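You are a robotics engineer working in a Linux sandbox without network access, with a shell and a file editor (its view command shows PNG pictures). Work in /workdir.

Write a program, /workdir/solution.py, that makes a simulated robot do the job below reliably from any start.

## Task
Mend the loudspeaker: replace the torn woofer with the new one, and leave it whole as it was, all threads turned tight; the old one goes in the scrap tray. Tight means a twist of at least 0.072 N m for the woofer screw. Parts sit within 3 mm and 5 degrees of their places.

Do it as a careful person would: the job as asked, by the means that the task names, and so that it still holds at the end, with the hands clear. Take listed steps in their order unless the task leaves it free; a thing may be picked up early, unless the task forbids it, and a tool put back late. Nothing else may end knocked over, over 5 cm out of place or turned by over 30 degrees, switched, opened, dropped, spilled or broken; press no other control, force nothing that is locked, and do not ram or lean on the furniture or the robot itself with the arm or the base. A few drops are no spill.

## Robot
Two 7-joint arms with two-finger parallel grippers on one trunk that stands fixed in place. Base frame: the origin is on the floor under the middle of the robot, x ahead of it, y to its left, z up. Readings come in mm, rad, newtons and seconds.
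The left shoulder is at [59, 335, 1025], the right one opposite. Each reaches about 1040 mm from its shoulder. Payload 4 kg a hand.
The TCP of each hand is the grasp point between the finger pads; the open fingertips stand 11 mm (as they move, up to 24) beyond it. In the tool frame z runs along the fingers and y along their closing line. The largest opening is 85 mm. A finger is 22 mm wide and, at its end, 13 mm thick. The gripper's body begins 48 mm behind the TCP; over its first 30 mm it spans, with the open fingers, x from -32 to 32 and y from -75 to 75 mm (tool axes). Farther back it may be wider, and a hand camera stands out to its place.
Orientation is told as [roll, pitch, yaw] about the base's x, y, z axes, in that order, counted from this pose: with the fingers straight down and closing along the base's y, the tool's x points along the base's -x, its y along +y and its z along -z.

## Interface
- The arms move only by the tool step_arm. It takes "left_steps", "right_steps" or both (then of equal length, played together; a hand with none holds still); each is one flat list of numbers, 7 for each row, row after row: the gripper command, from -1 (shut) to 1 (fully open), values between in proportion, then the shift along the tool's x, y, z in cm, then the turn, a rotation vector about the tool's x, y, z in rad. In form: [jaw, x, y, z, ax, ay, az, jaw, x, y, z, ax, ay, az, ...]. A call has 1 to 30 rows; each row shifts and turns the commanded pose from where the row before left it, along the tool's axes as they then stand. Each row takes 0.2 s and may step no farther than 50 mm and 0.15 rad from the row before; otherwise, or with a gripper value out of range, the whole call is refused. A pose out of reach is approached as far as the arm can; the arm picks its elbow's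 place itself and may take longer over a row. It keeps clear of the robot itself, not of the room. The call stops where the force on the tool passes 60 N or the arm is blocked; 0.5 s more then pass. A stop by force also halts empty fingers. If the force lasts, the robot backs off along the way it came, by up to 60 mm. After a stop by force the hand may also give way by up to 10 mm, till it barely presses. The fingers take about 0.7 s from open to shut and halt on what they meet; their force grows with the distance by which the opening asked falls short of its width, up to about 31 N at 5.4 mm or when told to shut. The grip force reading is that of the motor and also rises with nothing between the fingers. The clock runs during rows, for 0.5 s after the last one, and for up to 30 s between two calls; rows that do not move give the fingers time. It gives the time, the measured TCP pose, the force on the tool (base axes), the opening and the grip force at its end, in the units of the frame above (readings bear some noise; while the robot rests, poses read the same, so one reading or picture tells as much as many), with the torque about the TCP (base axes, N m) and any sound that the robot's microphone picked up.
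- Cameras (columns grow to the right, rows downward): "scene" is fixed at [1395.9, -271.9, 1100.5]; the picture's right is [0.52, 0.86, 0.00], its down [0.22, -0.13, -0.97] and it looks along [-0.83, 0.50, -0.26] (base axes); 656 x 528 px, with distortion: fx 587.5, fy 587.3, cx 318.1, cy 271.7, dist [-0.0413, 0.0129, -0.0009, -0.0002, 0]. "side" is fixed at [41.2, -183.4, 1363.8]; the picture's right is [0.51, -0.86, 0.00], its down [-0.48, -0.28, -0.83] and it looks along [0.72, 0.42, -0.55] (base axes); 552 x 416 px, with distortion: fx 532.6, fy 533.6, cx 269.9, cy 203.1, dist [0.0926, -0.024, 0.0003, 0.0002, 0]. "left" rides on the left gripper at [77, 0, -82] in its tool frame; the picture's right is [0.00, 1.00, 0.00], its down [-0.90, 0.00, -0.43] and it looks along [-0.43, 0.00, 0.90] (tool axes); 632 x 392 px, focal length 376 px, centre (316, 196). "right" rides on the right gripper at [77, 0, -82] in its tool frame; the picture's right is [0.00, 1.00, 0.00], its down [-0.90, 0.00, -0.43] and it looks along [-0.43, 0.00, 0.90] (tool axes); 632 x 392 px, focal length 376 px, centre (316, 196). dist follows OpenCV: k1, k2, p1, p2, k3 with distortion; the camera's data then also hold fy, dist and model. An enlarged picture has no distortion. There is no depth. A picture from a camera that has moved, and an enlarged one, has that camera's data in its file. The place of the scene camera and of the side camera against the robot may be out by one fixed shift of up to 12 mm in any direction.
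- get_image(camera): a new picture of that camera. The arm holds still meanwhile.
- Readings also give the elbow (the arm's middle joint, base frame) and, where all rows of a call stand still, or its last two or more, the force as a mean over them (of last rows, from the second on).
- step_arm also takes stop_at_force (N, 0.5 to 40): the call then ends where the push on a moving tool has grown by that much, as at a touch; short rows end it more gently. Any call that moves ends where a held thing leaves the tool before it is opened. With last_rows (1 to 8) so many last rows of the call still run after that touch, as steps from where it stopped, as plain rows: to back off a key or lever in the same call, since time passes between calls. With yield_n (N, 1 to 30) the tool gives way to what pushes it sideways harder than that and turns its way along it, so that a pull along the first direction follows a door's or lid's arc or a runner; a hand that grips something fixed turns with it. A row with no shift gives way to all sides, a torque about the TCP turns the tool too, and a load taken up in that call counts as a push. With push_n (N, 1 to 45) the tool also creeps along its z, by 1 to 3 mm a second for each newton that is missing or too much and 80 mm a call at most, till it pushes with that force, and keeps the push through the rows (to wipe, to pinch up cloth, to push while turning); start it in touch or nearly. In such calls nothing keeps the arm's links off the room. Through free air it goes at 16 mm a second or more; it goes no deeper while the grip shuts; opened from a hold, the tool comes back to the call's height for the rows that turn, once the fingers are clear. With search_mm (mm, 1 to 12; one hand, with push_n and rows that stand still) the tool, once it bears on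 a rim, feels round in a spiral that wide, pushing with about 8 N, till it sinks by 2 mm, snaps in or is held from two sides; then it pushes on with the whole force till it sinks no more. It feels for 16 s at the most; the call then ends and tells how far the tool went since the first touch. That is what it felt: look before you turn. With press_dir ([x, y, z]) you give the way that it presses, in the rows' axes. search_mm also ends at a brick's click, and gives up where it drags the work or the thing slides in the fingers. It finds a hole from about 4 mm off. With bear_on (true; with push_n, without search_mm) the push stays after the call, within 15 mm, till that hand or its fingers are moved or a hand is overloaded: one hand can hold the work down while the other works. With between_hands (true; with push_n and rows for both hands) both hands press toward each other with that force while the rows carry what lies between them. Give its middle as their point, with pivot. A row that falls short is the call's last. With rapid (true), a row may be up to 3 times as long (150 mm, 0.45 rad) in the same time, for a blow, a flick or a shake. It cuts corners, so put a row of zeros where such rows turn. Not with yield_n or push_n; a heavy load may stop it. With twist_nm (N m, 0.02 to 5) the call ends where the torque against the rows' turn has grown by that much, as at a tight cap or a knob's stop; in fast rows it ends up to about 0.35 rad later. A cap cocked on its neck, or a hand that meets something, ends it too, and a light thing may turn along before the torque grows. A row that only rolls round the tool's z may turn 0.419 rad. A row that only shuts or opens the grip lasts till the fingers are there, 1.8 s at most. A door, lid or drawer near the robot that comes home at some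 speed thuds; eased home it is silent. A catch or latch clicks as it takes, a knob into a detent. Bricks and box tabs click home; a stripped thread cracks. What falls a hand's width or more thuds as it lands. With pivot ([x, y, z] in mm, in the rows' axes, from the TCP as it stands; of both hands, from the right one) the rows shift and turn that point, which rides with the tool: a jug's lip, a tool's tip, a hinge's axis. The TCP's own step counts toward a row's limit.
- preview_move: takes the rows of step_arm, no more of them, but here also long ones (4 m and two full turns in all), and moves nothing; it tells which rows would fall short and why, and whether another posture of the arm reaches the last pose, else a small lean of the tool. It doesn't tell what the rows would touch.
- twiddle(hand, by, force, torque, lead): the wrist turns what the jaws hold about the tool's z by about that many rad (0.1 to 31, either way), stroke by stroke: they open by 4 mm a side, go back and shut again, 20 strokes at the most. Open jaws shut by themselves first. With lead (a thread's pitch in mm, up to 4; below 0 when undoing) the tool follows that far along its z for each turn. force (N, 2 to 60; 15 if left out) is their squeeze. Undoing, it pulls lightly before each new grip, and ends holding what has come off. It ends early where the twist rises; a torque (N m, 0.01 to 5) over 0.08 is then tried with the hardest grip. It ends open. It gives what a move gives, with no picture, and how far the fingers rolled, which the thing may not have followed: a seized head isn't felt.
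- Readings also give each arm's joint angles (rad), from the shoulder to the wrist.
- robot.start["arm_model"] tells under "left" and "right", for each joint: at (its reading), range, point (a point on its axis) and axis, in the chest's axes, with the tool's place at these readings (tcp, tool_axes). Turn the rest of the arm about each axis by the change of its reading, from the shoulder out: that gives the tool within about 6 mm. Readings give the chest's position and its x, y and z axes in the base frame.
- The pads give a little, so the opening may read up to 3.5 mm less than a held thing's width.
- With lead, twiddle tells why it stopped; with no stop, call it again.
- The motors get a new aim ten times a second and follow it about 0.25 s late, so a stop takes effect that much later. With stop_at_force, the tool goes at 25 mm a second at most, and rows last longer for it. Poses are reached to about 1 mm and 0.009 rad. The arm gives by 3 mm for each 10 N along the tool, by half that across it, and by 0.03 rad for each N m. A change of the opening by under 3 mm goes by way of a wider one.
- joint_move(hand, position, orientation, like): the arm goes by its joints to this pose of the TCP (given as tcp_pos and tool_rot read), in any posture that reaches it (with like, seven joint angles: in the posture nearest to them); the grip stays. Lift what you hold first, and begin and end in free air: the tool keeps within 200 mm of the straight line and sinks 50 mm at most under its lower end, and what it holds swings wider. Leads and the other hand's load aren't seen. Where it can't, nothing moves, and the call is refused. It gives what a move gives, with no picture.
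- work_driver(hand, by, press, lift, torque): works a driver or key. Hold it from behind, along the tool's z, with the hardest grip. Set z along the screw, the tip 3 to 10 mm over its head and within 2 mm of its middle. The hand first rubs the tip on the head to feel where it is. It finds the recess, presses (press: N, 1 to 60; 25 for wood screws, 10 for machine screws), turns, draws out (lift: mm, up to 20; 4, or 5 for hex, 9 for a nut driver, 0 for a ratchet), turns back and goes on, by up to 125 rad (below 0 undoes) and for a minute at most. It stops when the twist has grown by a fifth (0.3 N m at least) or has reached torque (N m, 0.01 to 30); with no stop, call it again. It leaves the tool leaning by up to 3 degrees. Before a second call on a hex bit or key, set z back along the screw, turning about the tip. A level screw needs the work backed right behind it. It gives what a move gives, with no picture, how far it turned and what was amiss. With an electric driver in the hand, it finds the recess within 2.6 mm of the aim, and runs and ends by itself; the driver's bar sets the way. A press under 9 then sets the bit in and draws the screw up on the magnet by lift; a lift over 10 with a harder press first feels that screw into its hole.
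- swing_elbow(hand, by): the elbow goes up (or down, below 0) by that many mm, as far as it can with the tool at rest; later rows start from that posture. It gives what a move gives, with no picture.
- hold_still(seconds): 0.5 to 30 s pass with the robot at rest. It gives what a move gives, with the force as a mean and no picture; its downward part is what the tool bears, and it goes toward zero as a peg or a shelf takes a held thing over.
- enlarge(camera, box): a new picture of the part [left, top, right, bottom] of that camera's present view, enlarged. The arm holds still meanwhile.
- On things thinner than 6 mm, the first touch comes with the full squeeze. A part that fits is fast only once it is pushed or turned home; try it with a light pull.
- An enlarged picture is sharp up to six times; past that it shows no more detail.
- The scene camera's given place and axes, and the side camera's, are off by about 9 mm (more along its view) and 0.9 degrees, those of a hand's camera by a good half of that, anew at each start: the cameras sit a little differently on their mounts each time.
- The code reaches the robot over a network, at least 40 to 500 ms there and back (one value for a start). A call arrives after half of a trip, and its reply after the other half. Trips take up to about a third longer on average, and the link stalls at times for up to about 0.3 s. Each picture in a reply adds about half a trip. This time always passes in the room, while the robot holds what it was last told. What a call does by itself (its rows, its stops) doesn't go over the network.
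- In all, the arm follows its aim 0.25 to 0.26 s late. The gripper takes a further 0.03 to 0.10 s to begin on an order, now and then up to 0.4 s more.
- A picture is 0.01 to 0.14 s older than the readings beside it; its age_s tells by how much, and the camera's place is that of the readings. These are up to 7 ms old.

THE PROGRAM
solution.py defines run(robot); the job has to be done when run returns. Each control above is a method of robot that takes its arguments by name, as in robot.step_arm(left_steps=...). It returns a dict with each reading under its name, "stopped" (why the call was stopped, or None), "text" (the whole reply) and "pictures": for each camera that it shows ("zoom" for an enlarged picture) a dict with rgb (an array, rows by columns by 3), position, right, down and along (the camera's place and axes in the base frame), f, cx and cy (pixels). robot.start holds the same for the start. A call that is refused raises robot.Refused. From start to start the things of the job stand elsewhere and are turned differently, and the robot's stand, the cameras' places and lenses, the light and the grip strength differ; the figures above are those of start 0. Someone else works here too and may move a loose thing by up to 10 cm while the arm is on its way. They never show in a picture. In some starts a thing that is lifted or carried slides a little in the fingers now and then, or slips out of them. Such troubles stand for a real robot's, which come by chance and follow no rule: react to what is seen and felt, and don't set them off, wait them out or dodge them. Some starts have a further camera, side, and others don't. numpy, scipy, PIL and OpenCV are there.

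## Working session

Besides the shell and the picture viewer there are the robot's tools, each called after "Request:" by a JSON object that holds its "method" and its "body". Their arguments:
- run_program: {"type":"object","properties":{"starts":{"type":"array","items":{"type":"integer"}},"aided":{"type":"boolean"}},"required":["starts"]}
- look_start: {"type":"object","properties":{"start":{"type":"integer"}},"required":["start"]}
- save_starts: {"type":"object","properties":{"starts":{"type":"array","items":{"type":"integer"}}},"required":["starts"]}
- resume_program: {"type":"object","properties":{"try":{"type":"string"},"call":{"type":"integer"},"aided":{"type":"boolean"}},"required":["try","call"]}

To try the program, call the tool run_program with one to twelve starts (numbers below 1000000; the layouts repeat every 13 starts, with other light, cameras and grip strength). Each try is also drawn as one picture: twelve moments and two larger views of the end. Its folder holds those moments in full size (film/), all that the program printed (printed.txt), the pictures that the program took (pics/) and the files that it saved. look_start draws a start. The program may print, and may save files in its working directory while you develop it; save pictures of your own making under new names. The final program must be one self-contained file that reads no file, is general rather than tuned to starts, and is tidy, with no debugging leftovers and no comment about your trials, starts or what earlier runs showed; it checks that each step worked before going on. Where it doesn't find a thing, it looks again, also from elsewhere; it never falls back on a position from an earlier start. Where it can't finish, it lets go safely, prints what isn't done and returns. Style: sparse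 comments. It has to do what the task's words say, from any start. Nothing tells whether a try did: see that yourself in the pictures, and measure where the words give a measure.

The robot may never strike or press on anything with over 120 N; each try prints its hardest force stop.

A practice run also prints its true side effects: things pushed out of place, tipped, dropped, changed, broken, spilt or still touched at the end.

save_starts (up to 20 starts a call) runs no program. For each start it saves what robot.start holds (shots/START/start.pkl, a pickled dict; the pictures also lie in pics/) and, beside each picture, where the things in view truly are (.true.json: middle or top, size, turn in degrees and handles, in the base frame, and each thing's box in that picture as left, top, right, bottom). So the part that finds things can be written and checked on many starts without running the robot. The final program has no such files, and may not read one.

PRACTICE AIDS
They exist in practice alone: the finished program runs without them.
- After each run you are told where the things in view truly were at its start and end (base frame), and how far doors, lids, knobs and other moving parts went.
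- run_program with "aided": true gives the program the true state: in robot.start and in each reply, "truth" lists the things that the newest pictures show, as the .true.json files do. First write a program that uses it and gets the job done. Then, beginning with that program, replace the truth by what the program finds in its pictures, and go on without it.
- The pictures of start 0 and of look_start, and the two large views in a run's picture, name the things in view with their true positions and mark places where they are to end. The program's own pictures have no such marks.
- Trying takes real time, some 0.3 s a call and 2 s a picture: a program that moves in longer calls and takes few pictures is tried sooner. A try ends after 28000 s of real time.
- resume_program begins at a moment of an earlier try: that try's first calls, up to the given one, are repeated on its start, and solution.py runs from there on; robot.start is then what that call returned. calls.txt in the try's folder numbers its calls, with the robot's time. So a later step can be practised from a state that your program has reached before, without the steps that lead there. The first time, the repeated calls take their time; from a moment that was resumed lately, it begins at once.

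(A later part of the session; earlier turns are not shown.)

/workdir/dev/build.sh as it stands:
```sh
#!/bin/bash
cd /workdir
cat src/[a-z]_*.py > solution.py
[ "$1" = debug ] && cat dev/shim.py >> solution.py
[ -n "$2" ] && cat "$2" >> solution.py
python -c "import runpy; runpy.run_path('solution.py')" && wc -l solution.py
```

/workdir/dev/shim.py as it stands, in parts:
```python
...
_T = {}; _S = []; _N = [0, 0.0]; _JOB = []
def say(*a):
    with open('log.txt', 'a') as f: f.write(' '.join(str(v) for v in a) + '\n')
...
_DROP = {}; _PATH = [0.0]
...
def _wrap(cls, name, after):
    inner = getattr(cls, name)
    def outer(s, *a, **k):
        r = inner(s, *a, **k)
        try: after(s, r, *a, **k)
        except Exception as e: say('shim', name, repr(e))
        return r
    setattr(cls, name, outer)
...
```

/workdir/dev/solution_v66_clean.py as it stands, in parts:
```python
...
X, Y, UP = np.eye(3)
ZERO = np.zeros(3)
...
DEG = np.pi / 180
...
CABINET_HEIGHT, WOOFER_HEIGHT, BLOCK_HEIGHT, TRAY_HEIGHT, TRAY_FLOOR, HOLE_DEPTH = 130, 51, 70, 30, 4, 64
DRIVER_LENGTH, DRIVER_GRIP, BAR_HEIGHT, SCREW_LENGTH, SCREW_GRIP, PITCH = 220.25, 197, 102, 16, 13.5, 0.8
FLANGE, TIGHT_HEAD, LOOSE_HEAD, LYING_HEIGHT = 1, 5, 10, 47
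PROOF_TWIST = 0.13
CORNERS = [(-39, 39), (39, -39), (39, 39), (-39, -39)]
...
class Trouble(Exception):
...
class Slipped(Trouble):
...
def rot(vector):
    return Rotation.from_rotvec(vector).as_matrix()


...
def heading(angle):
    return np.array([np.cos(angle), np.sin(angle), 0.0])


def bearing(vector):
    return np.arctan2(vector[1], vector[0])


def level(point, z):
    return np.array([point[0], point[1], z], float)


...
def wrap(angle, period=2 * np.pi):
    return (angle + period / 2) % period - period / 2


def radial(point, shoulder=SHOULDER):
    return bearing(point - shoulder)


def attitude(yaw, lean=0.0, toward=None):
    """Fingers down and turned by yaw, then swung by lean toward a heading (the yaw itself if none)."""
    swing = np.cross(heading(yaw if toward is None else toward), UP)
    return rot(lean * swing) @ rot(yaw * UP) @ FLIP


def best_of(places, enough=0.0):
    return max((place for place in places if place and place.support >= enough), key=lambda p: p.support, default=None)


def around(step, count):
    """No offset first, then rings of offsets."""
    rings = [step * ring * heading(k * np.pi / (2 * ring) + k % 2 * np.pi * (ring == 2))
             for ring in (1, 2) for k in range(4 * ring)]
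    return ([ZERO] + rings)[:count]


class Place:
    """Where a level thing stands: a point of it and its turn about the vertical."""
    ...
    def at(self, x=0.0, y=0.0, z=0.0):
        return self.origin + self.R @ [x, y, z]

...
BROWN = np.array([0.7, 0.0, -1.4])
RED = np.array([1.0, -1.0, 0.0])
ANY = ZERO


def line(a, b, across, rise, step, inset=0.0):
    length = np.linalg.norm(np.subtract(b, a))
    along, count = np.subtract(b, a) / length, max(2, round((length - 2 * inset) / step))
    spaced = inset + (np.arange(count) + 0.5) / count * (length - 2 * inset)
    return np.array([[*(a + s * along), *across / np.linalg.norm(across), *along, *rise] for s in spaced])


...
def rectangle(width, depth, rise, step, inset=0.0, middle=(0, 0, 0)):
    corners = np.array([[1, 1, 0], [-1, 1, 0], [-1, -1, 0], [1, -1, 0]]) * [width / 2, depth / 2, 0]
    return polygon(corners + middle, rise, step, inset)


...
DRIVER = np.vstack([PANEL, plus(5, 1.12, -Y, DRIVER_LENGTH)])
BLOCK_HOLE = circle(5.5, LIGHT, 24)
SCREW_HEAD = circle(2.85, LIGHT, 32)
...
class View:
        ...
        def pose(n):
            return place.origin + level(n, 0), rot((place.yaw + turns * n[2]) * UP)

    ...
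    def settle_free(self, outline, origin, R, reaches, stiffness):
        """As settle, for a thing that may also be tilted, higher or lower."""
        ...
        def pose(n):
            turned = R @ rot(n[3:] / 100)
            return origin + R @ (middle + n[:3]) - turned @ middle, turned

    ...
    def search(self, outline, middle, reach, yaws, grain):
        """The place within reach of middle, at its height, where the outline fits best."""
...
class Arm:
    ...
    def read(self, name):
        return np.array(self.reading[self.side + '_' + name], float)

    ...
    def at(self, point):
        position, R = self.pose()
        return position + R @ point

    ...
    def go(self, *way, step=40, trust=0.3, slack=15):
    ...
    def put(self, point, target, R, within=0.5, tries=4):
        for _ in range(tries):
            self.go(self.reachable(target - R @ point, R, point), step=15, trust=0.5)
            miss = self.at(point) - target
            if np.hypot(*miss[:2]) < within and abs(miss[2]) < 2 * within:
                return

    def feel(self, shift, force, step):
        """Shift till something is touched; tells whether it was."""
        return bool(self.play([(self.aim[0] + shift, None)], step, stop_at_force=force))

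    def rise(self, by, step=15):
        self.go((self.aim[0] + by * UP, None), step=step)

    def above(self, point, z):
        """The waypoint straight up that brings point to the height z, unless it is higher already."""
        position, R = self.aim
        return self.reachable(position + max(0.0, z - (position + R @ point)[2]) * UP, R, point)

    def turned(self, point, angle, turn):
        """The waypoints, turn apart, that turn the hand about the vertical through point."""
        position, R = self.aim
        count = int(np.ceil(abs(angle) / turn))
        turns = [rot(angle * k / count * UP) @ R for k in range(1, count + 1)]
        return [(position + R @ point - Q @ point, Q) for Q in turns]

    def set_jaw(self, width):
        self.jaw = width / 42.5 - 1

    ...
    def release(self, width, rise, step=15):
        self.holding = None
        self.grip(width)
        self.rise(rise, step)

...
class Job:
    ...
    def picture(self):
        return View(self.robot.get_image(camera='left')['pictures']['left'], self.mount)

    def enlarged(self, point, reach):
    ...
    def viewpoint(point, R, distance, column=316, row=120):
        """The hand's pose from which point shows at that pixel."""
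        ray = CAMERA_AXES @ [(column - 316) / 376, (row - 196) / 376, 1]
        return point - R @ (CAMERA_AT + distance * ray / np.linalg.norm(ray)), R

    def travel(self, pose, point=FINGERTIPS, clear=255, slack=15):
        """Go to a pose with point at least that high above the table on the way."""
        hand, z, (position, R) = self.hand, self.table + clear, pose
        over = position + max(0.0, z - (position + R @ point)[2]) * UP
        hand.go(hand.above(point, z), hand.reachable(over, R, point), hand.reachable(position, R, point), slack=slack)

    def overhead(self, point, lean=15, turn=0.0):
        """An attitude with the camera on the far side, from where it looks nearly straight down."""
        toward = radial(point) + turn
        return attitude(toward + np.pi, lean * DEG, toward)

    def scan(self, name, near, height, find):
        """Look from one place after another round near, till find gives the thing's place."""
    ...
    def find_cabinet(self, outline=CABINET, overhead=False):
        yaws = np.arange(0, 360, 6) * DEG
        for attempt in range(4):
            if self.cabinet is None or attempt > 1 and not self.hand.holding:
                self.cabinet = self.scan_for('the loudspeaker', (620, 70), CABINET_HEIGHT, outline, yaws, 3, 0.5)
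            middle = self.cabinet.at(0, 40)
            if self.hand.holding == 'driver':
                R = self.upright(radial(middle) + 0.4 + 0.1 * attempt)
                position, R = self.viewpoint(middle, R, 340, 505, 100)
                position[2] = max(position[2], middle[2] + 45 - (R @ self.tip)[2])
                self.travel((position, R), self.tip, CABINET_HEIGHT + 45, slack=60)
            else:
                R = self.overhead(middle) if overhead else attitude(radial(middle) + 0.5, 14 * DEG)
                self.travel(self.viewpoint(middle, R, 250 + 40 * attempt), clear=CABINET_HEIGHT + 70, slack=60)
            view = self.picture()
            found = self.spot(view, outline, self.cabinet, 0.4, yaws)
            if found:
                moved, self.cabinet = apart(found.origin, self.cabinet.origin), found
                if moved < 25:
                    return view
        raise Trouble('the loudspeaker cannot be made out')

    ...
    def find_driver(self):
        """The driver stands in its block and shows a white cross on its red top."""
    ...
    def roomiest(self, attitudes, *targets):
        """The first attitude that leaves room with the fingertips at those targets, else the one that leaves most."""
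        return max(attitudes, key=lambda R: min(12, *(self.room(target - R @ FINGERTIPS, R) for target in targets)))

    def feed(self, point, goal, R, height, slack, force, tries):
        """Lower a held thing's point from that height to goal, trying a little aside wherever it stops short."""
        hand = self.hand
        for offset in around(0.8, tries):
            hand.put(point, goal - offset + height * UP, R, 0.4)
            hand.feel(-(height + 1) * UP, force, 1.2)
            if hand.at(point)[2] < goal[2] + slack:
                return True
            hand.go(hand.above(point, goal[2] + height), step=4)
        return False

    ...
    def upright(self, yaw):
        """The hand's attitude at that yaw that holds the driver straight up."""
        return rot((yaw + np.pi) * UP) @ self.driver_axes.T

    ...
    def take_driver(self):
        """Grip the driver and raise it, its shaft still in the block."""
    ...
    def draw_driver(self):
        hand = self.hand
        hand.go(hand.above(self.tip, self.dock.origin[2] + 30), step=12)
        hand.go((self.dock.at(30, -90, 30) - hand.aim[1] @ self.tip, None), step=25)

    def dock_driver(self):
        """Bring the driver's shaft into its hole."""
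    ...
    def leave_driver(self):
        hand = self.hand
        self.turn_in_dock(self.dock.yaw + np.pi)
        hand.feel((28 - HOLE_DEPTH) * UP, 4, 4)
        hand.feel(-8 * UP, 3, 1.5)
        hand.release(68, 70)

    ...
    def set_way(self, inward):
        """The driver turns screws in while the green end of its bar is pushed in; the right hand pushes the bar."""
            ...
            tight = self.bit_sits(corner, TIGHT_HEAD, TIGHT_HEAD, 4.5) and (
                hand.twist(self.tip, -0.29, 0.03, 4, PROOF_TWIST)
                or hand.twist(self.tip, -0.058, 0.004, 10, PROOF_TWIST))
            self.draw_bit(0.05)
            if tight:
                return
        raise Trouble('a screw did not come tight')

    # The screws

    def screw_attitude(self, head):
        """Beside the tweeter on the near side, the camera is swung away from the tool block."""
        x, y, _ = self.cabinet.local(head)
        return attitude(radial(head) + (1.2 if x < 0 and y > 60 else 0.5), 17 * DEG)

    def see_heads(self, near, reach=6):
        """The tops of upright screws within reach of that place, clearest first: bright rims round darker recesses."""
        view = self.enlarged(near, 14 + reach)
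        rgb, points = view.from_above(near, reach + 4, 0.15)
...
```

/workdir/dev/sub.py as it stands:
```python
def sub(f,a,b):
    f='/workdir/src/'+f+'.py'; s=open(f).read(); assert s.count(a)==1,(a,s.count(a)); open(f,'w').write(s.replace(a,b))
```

```bash
cd /workdir; python - <<'E'
exec(open('/workdir/dev/sub.py').read())
sub('b_vis','RED = np.array([1.0, -1.0, 0.0])\n','RED = np.array([1.0, -1.0, 0.0])\nBLUE = np.array([0.0, 0.0, 1.0])\n')
sub('b_vis','BLOCK_HOLE = circle','''LYING_DRIVER = np.vstack([rectangle(108, 42, -RED, 3, 6, (0, 0, 18)),
                          *(line(2.9 * side + 84 * X, 2.9 * side + 156 * X, side, -BLUE, 4) for side in (Y, -Y))])
BLOCK_HOLE = circle''')
sub('a_geo','DRIVER_LENGTH, DRIVER_GRIP, BAR_HEIGHT, SCREW_LENGTH, SCREW_GRIP, PITCH = 220.25, 197, 102, 16, 13.5, 0.8\n',
 'DRIVER_LENGTH, DRIVER_GRIP, DRIVER_MIDDLE, DRIVER_WIDTH, BAR_HEIGHT = 220.25, 197, 166, 42, 102\nSCREW_LENGTH, SCREW_GRIP, PITCH = 16, 13.5, 0.8\n')
sub('a_geo','def around(step, count):','''def crossing(rays):
    """The point nearest to those rays, each given by two points."""
    return least_squares(lambda point: np.ravel([np.cross(point - a, b - a) for a, b in rays]), rays[0][1]).x


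def around(step, count):''')
sub('d_job','''    def feed(self, point, goal, R, height, slack, force, tries):''','''    def feed(self, point, goal, R, height, slack, force, tries, spacing=0.8):''')
sub('d_job','around(0.8, tries)','around(spacing, tries)')
sub('d_job','''        for attempt in range(4):
            if attempt > 1:
                self.find_driver()
            R = attitude(self.dock.yaw + np.pi, 24 * DEG)''','''        for attempt in range(4):
            if attempt > 1:
                try:
                    self.find_driver()
                except Trouble:
                    self.recover_driver()
            R = attitude(self.dock.yaw + np.pi, 24 * DEG)''')
sub('d_job','''    # The screws

''','''    # A fallen driver

    def find_fallen_driver(self):
        """The lying driver's middle and axes (z toward its top, x upward), from above and from beyond its tip."""
        def find(view, middle):
            spots = [level(middle, self.table + ground + DRIVER_WIDTH / 2) for ground in (0, 65, CABINET_HEIGHT)]
            return best_of((view.search(LYING_DRIVER, spot, 260, np.arange(0, 360, 6) * DEG, 3) for spot in spots), 0.45)

        place, rays = self.scan('the electric driver', (480, 80), DRIVER_WIDTH, find), []
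        origin, R = place.origin, place.R
        for slant in 0, 30:
            Q = rot(slant * DEG * place.R[:, 1]) @ self.overhead(origin)
            self.travel(self.viewpoint(origin, Q, 360), slack=60)
            view = self.enlarged(origin + 50 * R[:, 0], 140)
            origin, R, support = view.settle_free(LYING_DRIVER, origin, R, (12, 4, 1.5, 1), 0.02)
            if support < 0.5:
                raise Slipped('the fallen driver cannot be made out')
            rays.append([(view.eye, origin + R @ [x, 0, 18]) for x in (-54, 54)])
        top, bottom = map(crossing, zip(*rays))
        along = (top - bottom) / np.linalg.norm(top - bottom)
        across = heading(bearing(along) - np.pi / 2)
        upward = np.cross(across, along)
        return (top + bottom) / 2 - 18 * upward, np.array([upward, across, along]).T

    def lift_fallen_driver(self):
        hand, (middle, axes) = self.hand, self.find_fallen_driver()
        grip, toward = middle + axes @ [7, 0, 6], bearing(-axes[:, 2])
        R = self.roomiest([attitude(toward + turn, lean * DEG, toward) for lean in (30, 15, 0) for turn in (0, np.pi)],
                          grip - 22 * UP)
        hand.set_jaw(62)
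        self.travel((grip - 60 * R[:, 2], R))
        if not hand.feel(58 * R[:, 2], 5, 5):
            hand.put(ZERO, grip, R, 0.7, 3)
        if not 38 < hand.grip(0, 5) < 47:
            hand.release(62, 40)
            raise Slipped('the fallen driver could not be gripped')
        hand.holding = 'driver'
        position, R = hand.pose()
        self.tip, self.driver_axes = R.T @ (middle - DRIVER_MIDDLE * axes[:, 2] - position), R.T @ axes
        hand.rise(60)

    def stand_driver(self):
        """Bring the fallen driver into its hole with the hand from the right; gives the yaw that it stands at."""
        hand, yaw = self.hand, 60 * DEG
        self.travel(self.viewpoint(self.dock.origin, self.overhead(self.dock.origin), 260))
        hole = self.enlarged(self.dock.origin, 80).search(BLOCK_HOLE, self.dock.origin, 60, [0], 0.5)
        if hole.support > 0.6:
            self.dock = Place(hole.origin, self.dock.yaw)
        self.lift_fallen_driver()
        R = self.upright(yaw)
        hand.go(hand.above(ZERO, self.table + 300))
        self.travel((self.dock.at(z=30) - R @ self.tip, R), self.tip, 150)
        if not self.feed(self.tip, self.dock.at(z=-20), R, 27, 5, 2, 13, 4.5):
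            raise Trouble('the fallen driver did not go into its block')
        hand.feel((19 - HOLE_DEPTH) * UP, 6, 3)
        hand.release(70, 90)
        return yaw

    def recover_driver(self):
        """Stand the fallen driver in its block and turn it, a quarter at a time, till its panel faces as it did."""
        hand, home = self.hand, self.dock.yaw + np.pi
        yaw = home + wrap(self.stand_driver() - home, np.pi / 2)
        for _ in range(4):
            R = attitude(yaw)
            self.travel((self.dock.at(z=DRIVER_LENGTH - HOLE_DEPTH + 27) , R))
            hand.feel(-46 * UP, 5, 5)
            hand.grip(0, 5)
            hand.go(*hand.turned(ZERO, home - yaw + 1e-6, 0.12))
            hand.release(70, 50)
            tip = self.dock.at(z=-HOLE_DEPTH)
            self.travel((tip + (DRIVER_LENGTH + 27) * UP, attitude(home, 24 * DEG)))
            if self.picture().settle_free(DRIVER, tip, self.dock.R, (6, 2, 0.7), 0.02)[2] > 0.7:
                return
            yaw = home - np.pi / 2

    # The screws

''')
E
cat > dev/x_drv.py <<'E'

def _dtruth():
    s, d = _T.get('electric cross screwdriver shaft'), _T.get('electric cross screwdriver')
    return s and (s['n'], s['pivot'], s['axis']), d and (d['n'], d['centre'], d['tilt'], d['yaw'])
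def _fallen(j, r):
    say('#FALLEN', r[0], 'axis', r[1][:, 2] * 100, 'tip', r[0] - DRIVER_MIDDLE * r[1][:, 2], 'true', _dtruth())
    s = _T.get('electric cross screwdriver shaft')
    if s: say('#FALLEN err tip', r[1].T @ (r[0] - DRIVER_MIDDLE * r[1][:, 2] - s['pivot']))
_wrap(Job, 'find_fallen_driver', _fallen)
def _drv_test(j):
    hand = j.hand
    rng = np.random.default_rng(int(abs(j.robot.start['left_force'][0] * 100 + j.robot.start['left_joint angles'][0] * 1e4)) + _SEED)
    j.find_cabinet()
    j.take_driver()
    for k in range(_ROUNDS):
        j.draw_driver()
        head = j.cabinet.at(*CORNERS[rng.integers(4)], 35); R = j.upright(radial(head) + 0.5)
        j.travel((head - R @ j.tip, R), j.tip, CABINET_HEIGHT + 35)
        R = j.upright(j.dock.yaw + np.pi)
        position, R = j.viewpoint(j.dock.origin, R, 310, 150, 50)
        path = np.linalg.norm((position - hand.aim[0])[:2]) * rng.uniform(*_SPAN)
        say('#PLAN drop after %.0f' % path); _DROP['driver'] = [path]
        try: j.dock_driver()
        except Slipped as t: say('#SLIPPED', t, 'tip', hand.at(j.tip))
        else: say('#RESULT no drop'); continue
        try:
            j.recover_driver(); j.take_driver(); say('#RESULT ok')
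        except Trouble as t:
            say('#RESULT failed', t, _dtruth()); raise
    j.put_back_driver2()
    raise Trouble('end of test')
def _pb(j): j.set_way(False); j.leave_driver()
Job.put_back_driver2 = _pb
Job.undo_screws = _drv_test
_SEED, _ROUNDS, _SPAN = 0, 2, (0.1, 0.95)
E
dev/build.sh debug dev/x_drv.py
```

```text
1522 solution.py
```

Request:
{"method": "run_program", "body": {"starts": [300,301,302,303,304,305,306,307,308,309,310,311], "aided": true}}

```text
start 300: the program ran to its end; ended at 279 s after 143 calls; force stops 0; side effects: none; picture: runs/068_start300/film.png
truly, at the start (base frame, mm): spare loudspeaker middle [634.0, 93.0, 806.0], turned 2.0 degrees; new woofer middle [437.0, -4.0, 773.0], turned 90.0 degrees; woofer screw middle [597.0, 13.0, 867.0], turned 2.0 degrees; woofer screw middle [595.0, 91.0, 867.0], turned 2.0 degrees; woofer screw middle [675.0, 15.0, 867.0], turned 2.0 degrees; woofer screw middle [673.0, 93.0, 867.0], turned 2.0 degrees; torn woofer middle [635.0, 53.0, 853.0], turned 2.0 degrees; scrap tray top [835.0, 25.0, 744.0], turned 0.0 degrees; electric cross screwdriver middle [362.0, 232.0, 899.0], turned 5.0 degrees; cross screwdriver middle [445.0, 238.0, 841.0], turned 5.0 degrees; way bar (green end pushed in: it drives in; red: o middle [361.0, 237.0, 848.0], slid to -5.0 (shut -5.0, open 5.0); electric cross screwdriver shaft middle [362.0, 231.0, 795.0], turned to -0.0 degrees (shut 0.0, open 360.0); tool block middle [404.0, 235.0, 775.0], turned 5.0 degrees
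truly, at the end (base frame, mm): spare loudspeaker middle [634.0, 93.0, 806.0], turned 2.0 degrees; new woofer middle [442.0, 2.0, 773.0], turned 72.0 degrees; woofer screw middle [597.0, 13.0, 867.0], turned 2.0 degrees; woofer screw middle [595.0, 91.0, 867.0], turned 2.0 degrees; woofer screw middle [675.0, 15.0, 867.0], turned 2.0 degrees; woofer screw middle [673.0, 93.0, 867.0], turned 2.0 degrees; torn woofer middle [635.0, 53.0, 853.0], turned 2.0 degrees; scrap tray top [835.0, 25.0, 744.0], turned 0.0 degrees; cross screwdriver middle [444.0, 238.0, 841.0], turned 4.0 degrees; electric cross screwdriver middle [470.0, 343.0, 804.0], turned -179.0 degrees; way bar (green end pushed in: it drives in; red: o middle [469.0, 391.0, 788.0], slid to 5.0 (shut -5.0, open 5.0); tool block middle [404.0, 236.0, 775.0], turned 6.0 degrees; electric cross screwdriver shaft middle [469.0, 438.0, 762.0], turned to 0.8 degrees (shut 0.0, open 360.0); leaflet middle [816.0, 370.0, 873.0], turned -6.0 degrees
truly, parts that move: way bar (green end pushed in: it drives in; red: o slides from -5 (shut) to 5 (open) mm: -5 at the start, -5 to 5 on the way, 5 at the end; electric cross screwdriver shaft turns from 0 (shut) to 360 (open) degrees: -0 at the start, -0 to 0.9 on the way, 0.8 at the end
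stopped: the fallen driver did not go into its block. Not done:  drv test, put back driver, take out screws, scrap old woofer, fit new woofer, put in screws, tighten screws, put back driver

start 301: the program ran to its end; ended at 349 s after 195 calls; force stops 0; side effects: none; picture: runs/068_start301/film.png
truly, at the start (base frame, mm): spare loudspeaker middle [627.0, 62.0, 806.0], turned 3.0 degrees; new woofer middle [450.0, 13.0, 773.0], turned 150.0 degrees; woofer screw middle [593.0, -19.0, 867.0], turned 3.0 degrees; woofer screw middle [589.0, 59.0, 867.0], turned 3.0 degrees; woofer screw middle [671.0, -15.0, 867.0], turned 3.0 degrees; woofer screw middle [666.0, 63.0, 867.0], turned 3.0 degrees; torn woofer middle [630.0, 22.0, 853.0], turned 3.0 degrees; scrap tray top [835.0, 25.0, 744.0], turned 0.0 degrees; electric cross screwdriver middle [353.0, 166.0, 899.0], turned 34.0 degrees; cross screwdriver middle [423.0, 211.0, 841.0], turned 34.0 degrees; way bar (green end pushed in: it drives in; red: o middle [350.0, 169.0, 848.0], slid to -5.0 (shut -5.0, open 5.0); electric cross screwdriver shaft middle [353.0, 165.0, 795.0], turned to -0.0 degrees (shut 0.0, open 360.0); tool block middle [388.0, 188.0, 775.0], turned 34.0 degrees
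truly, at the end (base frame, mm): spare loudspeaker middle [627.0, 62.0, 806.0], turned 3.0 degrees; new woofer middle [434.0, 4.0, 773.0], turned 147.0 degrees; woofer screw middle [593.0, -19.0, 867.0], turned 4.0 degrees; woofer screw middle [589.0, 58.0, 867.0], turned 3.0 degrees; woofer screw middle [671.0, -15.0, 867.0], turned 3.0 degrees; woofer screw middle [666.0, 63.0, 867.0], turned 3.0 degrees; torn woofer middle [630.0, 22.0, 853.0], turned 3.0 degrees; scrap tray top [835.0, 25.0, 744.0], turned 0.0 degrees; cross screwdriver middle [416.0, 220.0, 841.0], turned 36.0 degrees; electric cross screwdriver middle [471.0, 126.0, 761.0], turned 33.0 degrees; tool block middle [384.0, 194.0, 775.0], turned 36.0 degrees; way bar (green end pushed in: it drives in; red: o middle [498.0, 83.0, 766.0], slid to 5.0 (shut -5.0, open 5.0); electric cross screwdriver shaft middle [527.0, 38.0, 761.0], turned to 141.8 degrees (shut 0.0, open 360.0)
truly, parts that move: way bar (green end pushed in: it drives in; red: o slides from -5 (shut) to 5 (open) mm: -5 at the start, -5 to 5 on the way, 5 at the end; electric cross screwdriver shaft turns from 0 (shut) to 360 (open) degrees: -0 at the start, -0.4 to 142.1 on the way, 141.8 at the end
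stopped: the fallen driver did not go into its block. Not done:  drv test, put back driver, take out screws, scrap old woofer, fit new woofer, put in screws, tighten screws, put back driver

start 302: the program ran to its end; ended at 167 s after 62 calls; force stops 0; side effects: none; picture: runs/068_start302/film.png
truly, at the start (base frame, mm): spare loudspeaker middle [682.0, 142.0, 806.0], turned 0.0 degrees; new woofer middle [503.0, 65.0, 773.0], turned -152.0 degrees; woofer screw middle [643.0, 63.0, 867.0], turned 0.0 degrees; woofer screw middle [643.0, 141.0, 867.0], turned 0.0 degrees; woofer screw middle [721.0, 63.0, 867.0], turned 0.0 degrees; woofer screw middle [721.0, 141.0, 867.0], turned 0.0 degrees; torn woofer middle [682.0, 102.0, 853.0], turned 0.0 degrees; scrap tray top [885.0, 75.0, 744.0], turned 0.0 degrees; electric cross screwdriver middle [439.0, 231.0, 899.0], turned 22.0 degrees; cross screwdriver middle [517.0, 261.0, 841.0], turned 22.0 degrees; way bar (green end pushed in: it drives in; red: o middle [437.0, 236.0, 848.0], slid to -5.0 (shut -5.0, open 5.0); electric cross screwdriver shaft middle [439.0, 231.0, 795.0], turned to -0.0 degrees (shut 0.0, open 360.0); tool block middle [479.0, 246.0, 775.0], turned 22.0 degrees
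truly, at the end (base frame, mm): spare loudspeaker middle [682.0, 142.0, 806.0], turned 0.0 degrees; new woofer middle [503.0, 65.0, 773.0], turned -152.0 degrees; woofer screw middle [643.0, 63.0, 867.0], turned 0.0 degrees; woofer screw middle [643.0, 141.0, 867.0], turned 0.0 degrees; woofer screw middle [721.0, 63.0, 867.0], turned 0.0 degrees; woofer screw middle [721.0, 141.0, 867.0], turned 0.0 degrees; torn woofer middle [682.0, 102.0, 853.0], turned 0.0 degrees; scrap tray top [885.0, 75.0, 744.0], turned 0.0 degrees
truly, parts that move: way bar (green end pushed in: it drives in; red: o slides from -5 (shut) to 5 (open) mm: -5 at the start, -5 to 5 on the way, 5 at the end; electric cross screwdriver shaft turns from 0 (shut) to 360 (open) degrees: -0 at the start, -0 to 13 on the way, 13 at the end
stopped: the electric driver is nowhere to be seen. Not done:  drv test, put back driver, take out screws, scrap old woofer, fit new woofer, put in screws, tighten screws, put back driver

start 303: the program ran to its end; ended at 146 s after 62 calls; force stops 0; side effects: none; picture: runs/068_start303/film.png
truly, at the start (base frame, mm): spare loudspeaker middle [633.0, 41.0, 806.0], turned -10.0 degrees; new woofer middle [409.0, -37.0, 773.0], turned -136.0 degrees; woofer screw middle [581.0, -30.0, 867.0], turned -10.0 degrees; woofer screw middle [594.0, 47.0, 867.0], turned -10.0 degrees; woofer screw middle [658.0, -43.0, 867.0], turned -10.0 degrees; woofer screw middle [671.0, 34.0, 867.0], turned -10.0 degrees; torn woofer middle [626.0, 2.0, 853.0], turned -10.0 degrees; scrap tray top [835.0, -25.0, 744.0], turned 0.0 degrees; electric cross screwdriver middle [380.0, 166.0, 899.0], turned -2.0 degrees; cross screwdriver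 middle [463.0, 161.0, 841.0], turned -2.0 degrees; way bar (green end pushed in: it drives in; red: o middle [380.0, 170.0, 848.0], slid to -5.0 (shut -5.0, open 5.0); electric cross screwdriver shaft middle [380.0, 165.0, 795.0], turned to -0.0 degrees (shut 0.0, open 360.0); tool block middle [422.0, 163.0, 775.0], turned -2.0 degrees
truly, at the end (base frame, mm): spare loudspeaker middle [633.0, 41.0, 806.0], turned -10.0 degrees; new woofer middle [409.0, -37.0, 773.0], turned -136.0 degrees; woofer screw middle [581.0, -30.0, 867.0], turned -10.0 degrees; woofer screw middle [594.0, 47.0, 867.0], turned -10.0 degrees; woofer screw middle [658.0, -43.0, 867.0], turned -10.0 degrees; woofer screw middle [671.0, 34.0, 867.0], turned -10.0 degrees; torn woofer middle [626.0, 2.0, 853.0], turned -10.0 degrees; scrap tray top [835.0, -25.0, 744.0], turned 0.0 degrees; cross screwdriver middle [463.0, 161.0, 841.0], turned -2.0 degrees
truly, parts that move: way bar (green end pushed in: it drives in; red: o slides from -5 (shut) to 5 (open) mm: -5 at the start, -5 to -5 on the way, -5 at the end; electric cross screwdriver shaft turns from 0 (shut) to 360 (open) degrees: -0 at the start, -0 to 0.4 on the way, 0.4 at the end
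stopped: the electric driver is nowhere to be seen. Not done:  drv test, put back driver, take out screws, scrap old woofer, fit new woofer, put in screws, tighten screws, put back driver

start 304: the program ran to its end; ended at 271 s after 132 calls; force stops 0; side effects: none; picture: runs/068_start304/film.png
truly, at the start (base frame, mm): spare loudspeaker middle [567.0, -24.0, 806.0], turned -2.0 degrees; new woofer middle [325.0, -67.0, 773.0], turned -56.0 degrees; woofer screw middle [526.0, -102.0, 867.0], turned -2.0 degrees; woofer screw middle [528.0, -24.0, 867.0], turned -2.0 degrees; woofer screw middle [604.0, -105.0, 867.0], turned -2.0 degrees; woofer screw middle [606.0, -27.0, 867.0], turned -2.0 degrees; torn woofer middle [566.0, -64.0, 853.0], turned -2.0 degrees; scrap tray top [785.0, -75.0, 744.0], turned 0.0 degrees; electric cross screwdriver middle [302.0, 128.0, 899.0], turned -22.0 degrees; cross screwdriver middle [379.0, 96.0, 841.0], turned -22.0 degrees; way bar (green end pushed in: it drives in; red: o middle [304.0, 133.0, 848.0], slid to -5.0 (shut -5.0, open 5.0); electric cross screwdriver shaft middle [302.0, 128.0, 795.0], turned to -0.0 degrees (shut 0.0, open 360.0); tool block middle [341.0, 112.0, 775.0], turned -22.0 degrees; leaflet middle [692.0, 236.0, 873.0], turned -7.0 degrees
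truly, at the end (base frame, mm): spare loudspeaker middle [567.0, -24.0, 806.0], turned -2.0 degrees; new woofer middle [319.0, -77.0, 773.0], turned -36.0 degrees; woofer screw middle [526.0, -102.0, 867.0], turned -2.0 degrees; woofer screw middle [528.0, -24.0, 867.0], turned -2.0 degrees; woofer screw middle [604.0, -105.0, 867.0], turned -2.0 degrees; woofer screw middle [606.0, -27.0, 867.0], turned -2.0 degrees; torn woofer middle [566.0, -64.0, 853.0], turned -2.0 degrees; scrap tray top [785.0, -75.0, 744.0], turned 0.0 degrees; cross screwdriver middle [380.0, 109.0, 841.0], turned -50.0 degrees; way bar (green end pushed in: it drives in; red: o middle [339.0, 68.0, 836.0], slid to 5.0 (shut -5.0, open 5.0); electric cross screwdriver shaft middle [344.0, 15.0, 831.0], turned to 0.1 degrees (shut 0.0, open 360.0); electric cross screwdriver middle [335.0, 118.0, 831.0], turned 5.0 degrees; tool block middle [341.0, 123.0, 775.0], turned -23.0 degrees; leaflet middle [692.0, 236.0, 873.0], turned -7.0 degrees
truly, parts that move: way bar (green end pushed in: it drives in; red: o slides from -5 (shut) to 5 (open) mm: -5 at the start, -5 to 5 on the way, 5 at the end; electric cross screwdriver shaft turns from 0 (shut) to 360 (open) degrees: -0 at the start, -0.1 to 0.1 on the way, 0.1 at the end
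stopped: the fallen driver did not go into its block. Not done:  drv test, put back driver, take out screws, scrap old woofer, fit new woofer, put in screws, tighten screws, put back driver

start 305: the program ran to its end; ended at 501 s after 220 calls; force stops 0; side effects: none; picture: runs/068_start305/film.png
truly, at the start (base frame, mm): spare loudspeaker middle [639.0, 80.0, 806.0], turned 0.0 degrees; new woofer middle [441.0, 21.0, 773.0], turned -177.0 degrees; woofer screw middle [600.0, 1.0, 867.0], turned 0.0 degrees; woofer screw middle [600.0, 79.0, 867.0], turned 0.0 degrees; woofer screw middle [678.0, 1.0, 867.0], turned 0.0 degrees; woofer screw middle [678.0, 79.0, 867.0], turned 0.0 degrees; torn woofer middle [639.0, 40.0, 853.0], turned 0.0 degrees; scrap tray top [835.0, 25.0, 744.0], turned 0.0 degrees; electric cross screwdriver middle [379.0, 214.0, 899.0], turned -16.0 degrees; cross screwdriver middle [459.0, 191.0, 841.0], turned -16.0 degrees; way bar (green end pushed in: it drives in; red: o middle [380.0, 219.0, 848.0], slid to -5.0 (shut -5.0, open 5.0); electric cross screwdriver shaft middle [378.0, 214.0, 795.0], turned to -0.0 degrees (shut 0.0, open 360.0); tool block middle [419.0, 202.0, 775.0], turned -16.0 degrees
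truly, at the end (base frame, mm): spare loudspeaker middle [640.0, 80.0, 806.0], turned 0.0 degrees; new woofer middle [437.0, 21.0, 773.0], turned -173.0 degrees; woofer screw middle [601.0, 1.0, 867.0], turned 0.0 degrees; woofer screw middle [601.0, 79.0, 867.0], turned 0.0 degrees; woofer screw middle [679.0, 1.0, 867.0], turned 0.0 degrees; woofer screw middle [679.0, 79.0, 867.0], turned 0.0 degrees; torn woofer middle [640.0, 40.0, 853.0], turned 0.0 degrees; scrap tray top [835.0, 25.0, 744.0], turned 0.0 degrees; cross screwdriver middle [457.0, 194.0, 841.0], turned -13.0 degrees; tool block middle [418.0, 203.0, 775.0], turned -16.0 degrees; electric cross screwdriver middle [325.0, 326.0, 761.0], turned 132.0 degrees; way bar (green end pushed in: it drives in; red: o middle [282.0, 354.0, 761.0], slid to -5.0 (shut -5.0, open 5.0); electric cross screwdriver shaft middle [244.0, 392.0, 761.0], turned to 376.4 degrees (shut 0.0, open 360.0); leaflet middle [731.0, 419.0, 873.0], turned -9.0 degrees
truly, parts that move: way bar (green end pushed in: it drives in; red: o slides from -5 (shut) to 5 (open) mm: -5 at the start, -5 to -5 on the way, -5 at the end; electric cross screwdriver shaft turns from 0 (shut) to 360 (open) degrees: -0 at the start, -0.3 to 376.6 on the way, 376.4 at the end
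stopped: the fallen driver did not go into its block. Not done:  drv test, put back driver, take out screws, scrap old woofer, fit new woofer, put in screws, tighten screws, put back driver

start 306: the program ran to its end; ended at 250 s after 130 calls; force stops 0; side effects: none; picture: runs/068_start306/film.png
truly, at the start (base frame, mm): spare loudspeaker middle [628.0, 111.0, 806.0], turned -5.0 degrees; new woofer middle [397.0, 51.0, 773.0], turned -85.0 degrees; woofer screw middle [583.0, 35.0, 867.0], turned -5.0 degrees; woofer screw middle [589.0, 113.0, 867.0], turned -5.0 degrees; woofer screw middle [660.0, 29.0, 867.0], turned -5.0 degrees; woofer screw middle [667.0, 107.0, 867.0], turned -5.0 degrees; torn woofer middle [625.0, 71.0, 853.0], turned -5.0 degrees; scrap tray top [835.0, 75.0, 744.0], turned 0.0 degrees; electric cross screwdriver middle [362.0, 248.0, 899.0], turned -14.0 degrees; cross screwdriver middle [443.0, 227.0, 841.0], turned -14.0 degrees; way bar (green end pushed in: it drives in; red: o middle [363.0, 252.0, 848.0], slid to -5.0 (shut -5.0, open 5.0); electric cross screwdriver shaft middle [362.0, 247.0, 795.0], turned to -0.0 degrees (shut 0.0, open 360.0); tool block middle [403.0, 237.0, 775.0], turned -14.0 degrees; leaflet middle [762.0, 408.0, 873.0], turned -7.0 degrees
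truly, at the end (base frame, mm): spare loudspeaker middle [628.0, 111.0, 806.0], turned -5.0 degrees; new woofer middle [396.0, 49.0, 773.0], turned -87.0 degrees; woofer screw middle [583.0, 35.0, 867.0], turned -5.0 degrees; woofer screw middle [589.0, 113.0, 867.0], turned -5.0 degrees; woofer screw middle [660.0, 29.0, 867.0], turned -5.0 degrees; woofer screw middle [667.0, 107.0, 867.0], turned -5.0 degrees; torn woofer middle [625.0, 71.0, 853.0], turned -5.0 degrees; scrap tray top [835.0, 75.0, 744.0], turned 0.0 degrees; cross screwdriver middle [443.0, 230.0, 841.0], turned -22.0 degrees; tool block middle [403.0, 238.0, 775.0], turned -13.0 degrees; way bar (green end pushed in: it drives in; red: o middle [433.0, 126.0, 761.0], slid to -5.0 (shut -5.0, open 5.0); electric cross screwdriver shaft middle [486.0, 124.0, 761.0], turned to -0.6 degrees (shut 0.0, open 360.0); electric cross screwdriver middle [383.0, 137.0, 761.0], turned 169.0 degrees
truly, parts that move: way bar (green end pushed in: it drives in; red: o slides from -5 (shut) to 5 (open) mm: -5 at the start, -5 to -5 on the way, -5 at the end; electric cross screwdriver shaft turns from 0 (shut) to 360 (open) degrees: -0 at the start, -0.6 to -0 on the way, -0.6 at the end
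stopped: the fallen driver did not go into its block. Not done:  drv test, put back driver, take out screws, scrap old woofer, fit new woofer, put in screws, tighten screws, put back driver

start 307: the program ran to its end; ended at 147 s after 65 calls; force stops 0; side effects: scrap tray was pushed out of place; picture: runs/068_start307/film.png
truly, at the start (base frame, mm): spare loudspeaker middle [634.0, 77.0, 806.0], turned -10.0 degrees; new woofer middle [408.0, 4.0, 773.0], turned 174.0 degrees; woofer screw middle [583.0, 5.0, 867.0], turned -10.0 degrees; woofer screw middle [596.0, 82.0, 867.0], turned -10.0 degrees; woofer screw middle [660.0, -8.0, 867.0], turned -10.0 degrees; woofer screw middle [673.0, 69.0, 867.0], turned -10.0 degrees; torn woofer middle [628.0, 37.0, 853.0], turned -10.0 degrees; scrap tray top [835.0, 25.0, 744.0], turned 0.0 degrees; electric cross screwdriver middle [376.0, 206.0, 899.0], turned 26.0 degrees; cross screwdriver middle [451.0, 242.0, 841.0], turned 26.0 degrees; way bar (green end pushed in: it drives in; red: o middle [374.0, 210.0, 848.0], slid to -5.0 (shut -5.0, open 5.0); electric cross screwdriver shaft middle [376.0, 205.0, 795.0], turned to -0.0 degrees (shut 0.0, open 360.0); tool block middle [414.0, 224.0, 775.0], turned 26.0 degrees; leaflet middle [759.0, 353.0, 873.0], turned -8.0 degrees
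truly, at the end (base frame, mm): spare loudspeaker middle [634.0, 77.0, 806.0], turned -10.0 degrees; new woofer middle [408.0, 4.0, 773.0], turned 174.0 degrees; woofer screw middle [582.0, 5.0, 867.0], turned -10.0 degrees; woofer screw middle [596.0, 82.0, 867.0], turned -10.0 degrees; woofer screw middle [659.0, -8.0, 867.0], turned -10.0 degrees; woofer screw middle [673.0, 69.0, 867.0], turned -10.0 degrees; torn woofer middle [628.0, 37.0, 853.0], turned -10.0 degrees; scrap tray top [888.0, 29.0, 744.0], turned -4.0 degrees; electric cross screwdriver middle [905.0, 41.0, 772.0], turned -77.0 degrees; screw stand middle [816.0, 147.0, 746.0], turned 4.0 degrees; scrap tray middle [888.0, 29.0, 755.0], turned -4.0 degrees; way bar (green end pushed in: it drives in; red: o middle [953.0, 56.0, 777.0], slid to -5.0 (shut -5.0, open 5.0); leaflet middle [759.0, 353.0, 873.0], turned -8.0 degrees; cross screwdriver middle [451.0, 242.0, 841.0], turned 26.0 degrees; electric cross screwdriver shaft middle [1006.0, 66.0, 774.0], turned to -0.0 degrees (shut 0.0, open 360.0)
truly, parts that move: way bar (green end pushed in: it drives in; red: o slides from -5 (shut) to 5 (open) mm: -5 at the start, -5 to -5 on the way, -5 at the end; electric cross screwdriver shaft turns from 0 (shut) to 360 (open) degrees: -0 at the start, -0 to -0 on the way, -0 at the end
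stopped: the fallen driver cannot be made out. Not done:  drv test, put back driver, take out screws, scrap old woofer, fit new woofer, put in screws, tighten screws, put back driver

start 308: the program ran to its end; ended at 133 s after 60 calls; force stops 0; side effects: none; picture: runs/068_start308/film.png
truly, at the start (base frame, mm): spare loudspeaker middle [640.0, 227.0, 806.0], turned -5.0 degrees; new woofer middle [401.0, 87.0, 773.0], turned 69.0 degrees; woofer screw middle [594.0, 151.0, 867.0], turned -5.0 degrees; woofer screw middle [601.0, 229.0, 867.0], turned -5.0 degrees; woofer screw middle [672.0, 144.0, 867.0], turned -5.0 degrees; woofer screw middle [679.0, 222.0, 867.0], turned -5.0 degrees; torn woofer middle [637.0, 187.0, 853.0], turned -5.0 degrees; scrap tray top [835.0, 125.0, 744.0], turned 0.0 degrees; electric cross screwdriver middle [346.0, 206.0, 899.0], turned -1.0 degrees; cross screwdriver middle [429.0, 204.0, 841.0], turned -1.0 degrees; electric cross screwdriver shaft middle [345.0, 205.0, 795.0], turned to -0.0 degrees (shut 0.0, open 360.0); tool block middle [388.0, 204.0, 775.0], turned -1.0 degrees; leaflet middle [672.0, 508.0, 873.0], turned 11.0 degrees
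truly, at the end (base frame, mm): spare loudspeaker middle [640.0, 227.0, 806.0], turned -5.0 degrees; new woofer middle [401.0, 87.0, 773.0], turned 69.0 degrees; woofer screw middle [594.0, 151.0, 867.0], turned -5.0 degrees; woofer screw middle [601.0, 229.0, 867.0], turned -5.0 degrees; woofer screw middle [672.0, 145.0, 867.0], turned -5.0 degrees; woofer screw middle [679.0, 222.0, 867.0], turned -5.0 degrees; torn woofer middle [637.0, 187.0, 853.0], turned -5.0 degrees; scrap tray top [835.0, 125.0, 744.0], turned 0.0 degrees; cross screwdriver middle [429.0, 204.0, 841.0], turned -1.0 degrees
truly, parts that move: electric cross screwdriver shaft turns from 0 (shut) to 360 (open) degrees: -0 at the start, -0 to 0.2 on the way, 0.1 at the end; way bar (green end pushed in: it drives in; red: o slides from -5 (shut) to 5 (open) mm: -5 at the start, -5 to -5 on the way, -5 at the end
stopped: the electric driver is nowhere to be seen. Not done:  drv test, put back driver, take out screws, scrap old woofer, fit new woofer, put in screws, tighten screws, put back driver

start 309: the program ran to its end; ended at 133 s after 55 calls; force stops 0; side effects: none; picture: runs/068_start309/film.png
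truly, at the start (base frame, mm): spare loudspeaker middle [634.0, 25.0, 806.0], turned 10.0 degrees; new woofer middle [376.0, -28.0, 773.0], turned -70.0 degrees; woofer screw middle [610.0, -60.0, 867.0], turned 10.0 degrees; woofer screw middle [596.0, 17.0, 867.0], turned 10.0 degrees; woofer screw middle [687.0, -46.0, 867.0], turned 10.0 degrees; woofer screw middle [673.0, 31.0, 867.0], turned 10.0 degrees; torn woofer middle [641.0, -15.0, 853.0], turned 10.0 degrees; scrap tray top [835.0, -25.0, 744.0], turned 0.0 degrees; electric cross screwdriver middle [379.0, 178.0, 899.0], turned -16.0 degrees; cross screwdriver middle [459.0, 154.0, 841.0], turned -16.0 degrees; way bar (green end pushed in: it drives in; red: o middle [380.0, 183.0, 848.0], slid to -5.0 (shut -5.0, open 5.0); electric cross screwdriver shaft middle [379.0, 178.0, 795.0], turned to -0.0 degrees (shut 0.0, open 360.0); tool block middle [419.0, 166.0, 775.0], turned -16.0 degrees; leaflet middle [760.0, 357.0, 873.0], turned -4.0 degrees; screw stand middle [811.0, 141.0, 746.0], turned 19.0 degrees
truly, at the end (base frame, mm): spare loudspeaker middle [634.0, 25.0, 806.0], turned 10.0 degrees; new woofer middle [375.0, -28.0, 773.0], turned -69.0 degrees; woofer screw middle [610.0, -60.0, 867.0], turned 10.0 degrees; woofer screw middle [596.0, 17.0, 867.0], turned 10.0 degrees; woofer screw middle [687.0, -46.0, 867.0], turned 10.0 degrees; woofer screw middle [673.0, 31.0, 867.0], turned 10.0 degrees; torn woofer middle [641.0, -15.0, 853.0], turned 10.0 degrees; scrap tray top [835.0, -25.0, 744.0], turned 0.0 degrees; cross screwdriver middle [460.0, 154.0, 841.0], turned -16.0 degrees; electric cross screwdriver middle [407.0, 90.0, 811.0], turned 6.0 degrees; tool block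 middle [419.0, 166.0, 775.0], turned -16.0 degrees; way bar (green end pushed in: it drives in; red: o middle [416.0, 48.0, 783.0], slid to -5.0 (shut -5.0, open 5.0); electric cross screwdriver shaft middle [425.0, -1.0, 764.0], turned to -0.2 degrees (shut 0.0, open 360.0)
truly, parts that move: way bar (green end pushed in: it drives in; red: o slides from -5 (shut) to 5 (open) mm: -5 at the start, -5 to -5 on the way, -5 at the end; electric cross screwdriver shaft turns from 0 (shut) to 360 (open) degrees: -0 at the start, -0.2 to -0 on the way, -0.2 at the end
stopped: the fallen driver cannot be made out. Not done:  drv test, put back driver, take out screws, scrap old woofer, fit new woofer, put in screws, tighten screws, put back driver

start 310: the program ran to its end; ended at 249 s after 138 calls; force stops 0; side effects: none; picture: runs/068_start310/film.png
truly, at the start (base frame, mm): spare loudspeaker middle [646.0, 46.0, 806.0], turned 6.0 degrees; new woofer middle [379.0, -31.0, 773.0], turned 40.0 degrees; woofer screw middle [615.0, -36.0, 867.0], turned 6.0 degrees; woofer screw middle [607.0, 41.0, 867.0], turned 6.0 degrees; woofer screw middle [693.0, -28.0, 867.0], turned 6.0 degrees; woofer screw middle [685.0, 49.0, 867.0], turned 6.0 degrees; torn woofer middle [650.0, 6.0, 853.0], turned 6.0 degrees; scrap tray top [835.0, 25.0, 744.0], turned 0.0 degrees; electric cross screwdriver middle [350.0, 110.0, 899.0], turned 25.0 degrees; cross screwdriver middle [426.0, 144.0, 841.0], turned 25.0 degrees; way bar (green end pushed in: it drives in; red: o middle [348.0, 114.0, 848.0], slid to -5.0 (shut -5.0, open 5.0); electric cross screwdriver shaft middle [351.0, 109.0, 795.0], turned to -0.0 degrees (shut 0.0, open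 360.0); tool block middle [389.0, 127.0, 775.0], turned 25.0 degrees; leaflet middle [728.0, 390.0, 873.0], turned -17.0 degrees
truly, at the end (base frame, mm): spare loudspeaker middle [646.0, 46.0, 806.0], turned 6.0 degrees; new woofer middle [379.0, -31.0, 773.0], turned 40.0 degrees; woofer screw middle [615.0, -37.0, 867.0], turned 6.0 degrees; woofer screw middle [607.0, 41.0, 867.0], turned 6.0 degrees; woofer screw middle [693.0, -28.0, 867.0], turned 6.0 degrees; woofer screw middle [685.0, 49.0, 867.0], turned 6.0 degrees; torn woofer middle [650.0, 6.0, 853.0], turned 6.0 degrees; scrap tray top [835.0, 25.0, 744.0], turned 0.0 degrees; cross screwdriver middle [427.0, 143.0, 841.0], turned 25.0 degrees; way bar (green end pushed in: it drives in; red: o middle [408.0, 304.0, 766.0], slid to 5.0 (shut -5.0, open 5.0); electric cross screwdriver middle [409.0, 254.0, 761.0], turned -178.0 degrees; electric cross screwdriver shaft middle [406.0, 358.0, 761.0], turned to 0.1 degrees (shut 0.0, open 360.0); tool block middle [390.0, 127.0, 775.0], turned 25.0 degrees; leaflet middle [727.0, 419.0, 873.0], turned -27.0 degrees
truly, parts that move: way bar (green end pushed in: it drives in; red: o slides from -5 (shut) to 5 (open) mm: -5 at the start, -5 to 5 on the way, 5 at the end; electric cross screwdriver shaft turns from 0 (shut) to 360 (open) degrees: -0 at the start, -0.1 to 0.1 on the way, 0.1 at the end
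stopped: the fallen driver did not go into its block. Not done:  drv test, put back driver, take out screws, scrap old woofer, fit new woofer, put in screws, tighten screws, put back driver

start 311: the program ran to its end; ended at 232 s after 134 calls; force stops 0; side effects: none; picture: runs/068_start311/film.png
truly, at the start (base frame, mm): spare loudspeaker middle [646.0, 226.0, 806.0], turned -5.0 degrees; new woofer middle [409.0, 104.0, 773.0], turned -173.0 degrees; woofer screw middle [600.0, 150.0, 867.0], turned -5.0 degrees; woofer screw middle [607.0, 228.0, 867.0], turned -5.0 degrees; woofer screw middle [677.0, 143.0, 867.0], turned -5.0 degrees; woofer screw middle [684.0, 221.0, 867.0], turned -5.0 degrees; torn woofer middle [642.0, 186.0, 853.0], turned -5.0 degrees; scrap tray top [835.0, 125.0, 744.0], turned 0.0 degrees; electric cross screwdriver middle [353.0, 263.0, 899.0], turned 15.0 degrees; cross screwdriver middle [434.0, 284.0, 841.0], turned 15.0 degrees; way bar (green end pushed in: it drives in; red: o middle [352.0, 268.0, 848.0], slid to -5.0 (shut -5.0, open 5.0); electric cross screwdriver shaft middle [353.0, 262.0, 795.0], turned to -0.0 degrees (shut 0.0, open 360.0); tool block middle [394.0, 273.0, 775.0], turned 15.0 degrees; leaflet middle [770.0, 472.0, 873.0], turned -3.0 degrees
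truly, at the end (base frame, mm): spare loudspeaker middle [646.0, 226.0, 806.0], turned -5.0 degrees; new woofer middle [405.0, 96.0, 773.0], turned -177.0 degrees; woofer screw middle [600.0, 150.0, 867.0], turned -5.0 degrees; woofer screw middle [607.0, 228.0, 867.0], turned -5.0 degrees; woofer screw middle [677.0, 143.0, 867.0], turned -5.0 degrees; woofer screw middle [684.0, 221.0, 867.0], turned -5.0 degrees; torn woofer middle [642.0, 186.0, 853.0], turned -5.0 degrees; scrap tray top [835.0, 125.0, 744.0], turned 0.0 degrees; way bar (green end pushed in: it drives in; red: o middle [515.0, 183.0, 861.0], slid to -5.0 (shut -5.0, open 5.0); cross screwdriver middle [433.0, 288.0, 841.0], turned 18.0 degrees; electric cross screwdriver middle [487.0, 222.0, 845.0], turned -144.0 degrees; electric cross screwdriver shaft middle [546.0, 140.0, 868.0], turned to 44.2 degrees (shut 0.0, open 360.0); tool block middle [394.0, 277.0, 775.0], turned 16.0 degrees; leaflet middle [770.0, 472.0, 873.0], turned -3.0 degrees
truly, parts that move: way bar (green end pushed in: it drives in; red: o slides from -5 (shut) to 5 (open) mm: -5 at the start, -5 to -5 on the way, -5 at the end; electric cross screwdriver shaft turns from 0 (shut) to 360 (open) degrees: -0 at the start, -0 to 44.2 on the way, 44.2 at the end
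stopped: the fallen driver did not go into its block. Not done:  drv test, put back driver, take out screws, scrap old woofer, fit new woofer, put in screws, tighten screws, put back driver
```

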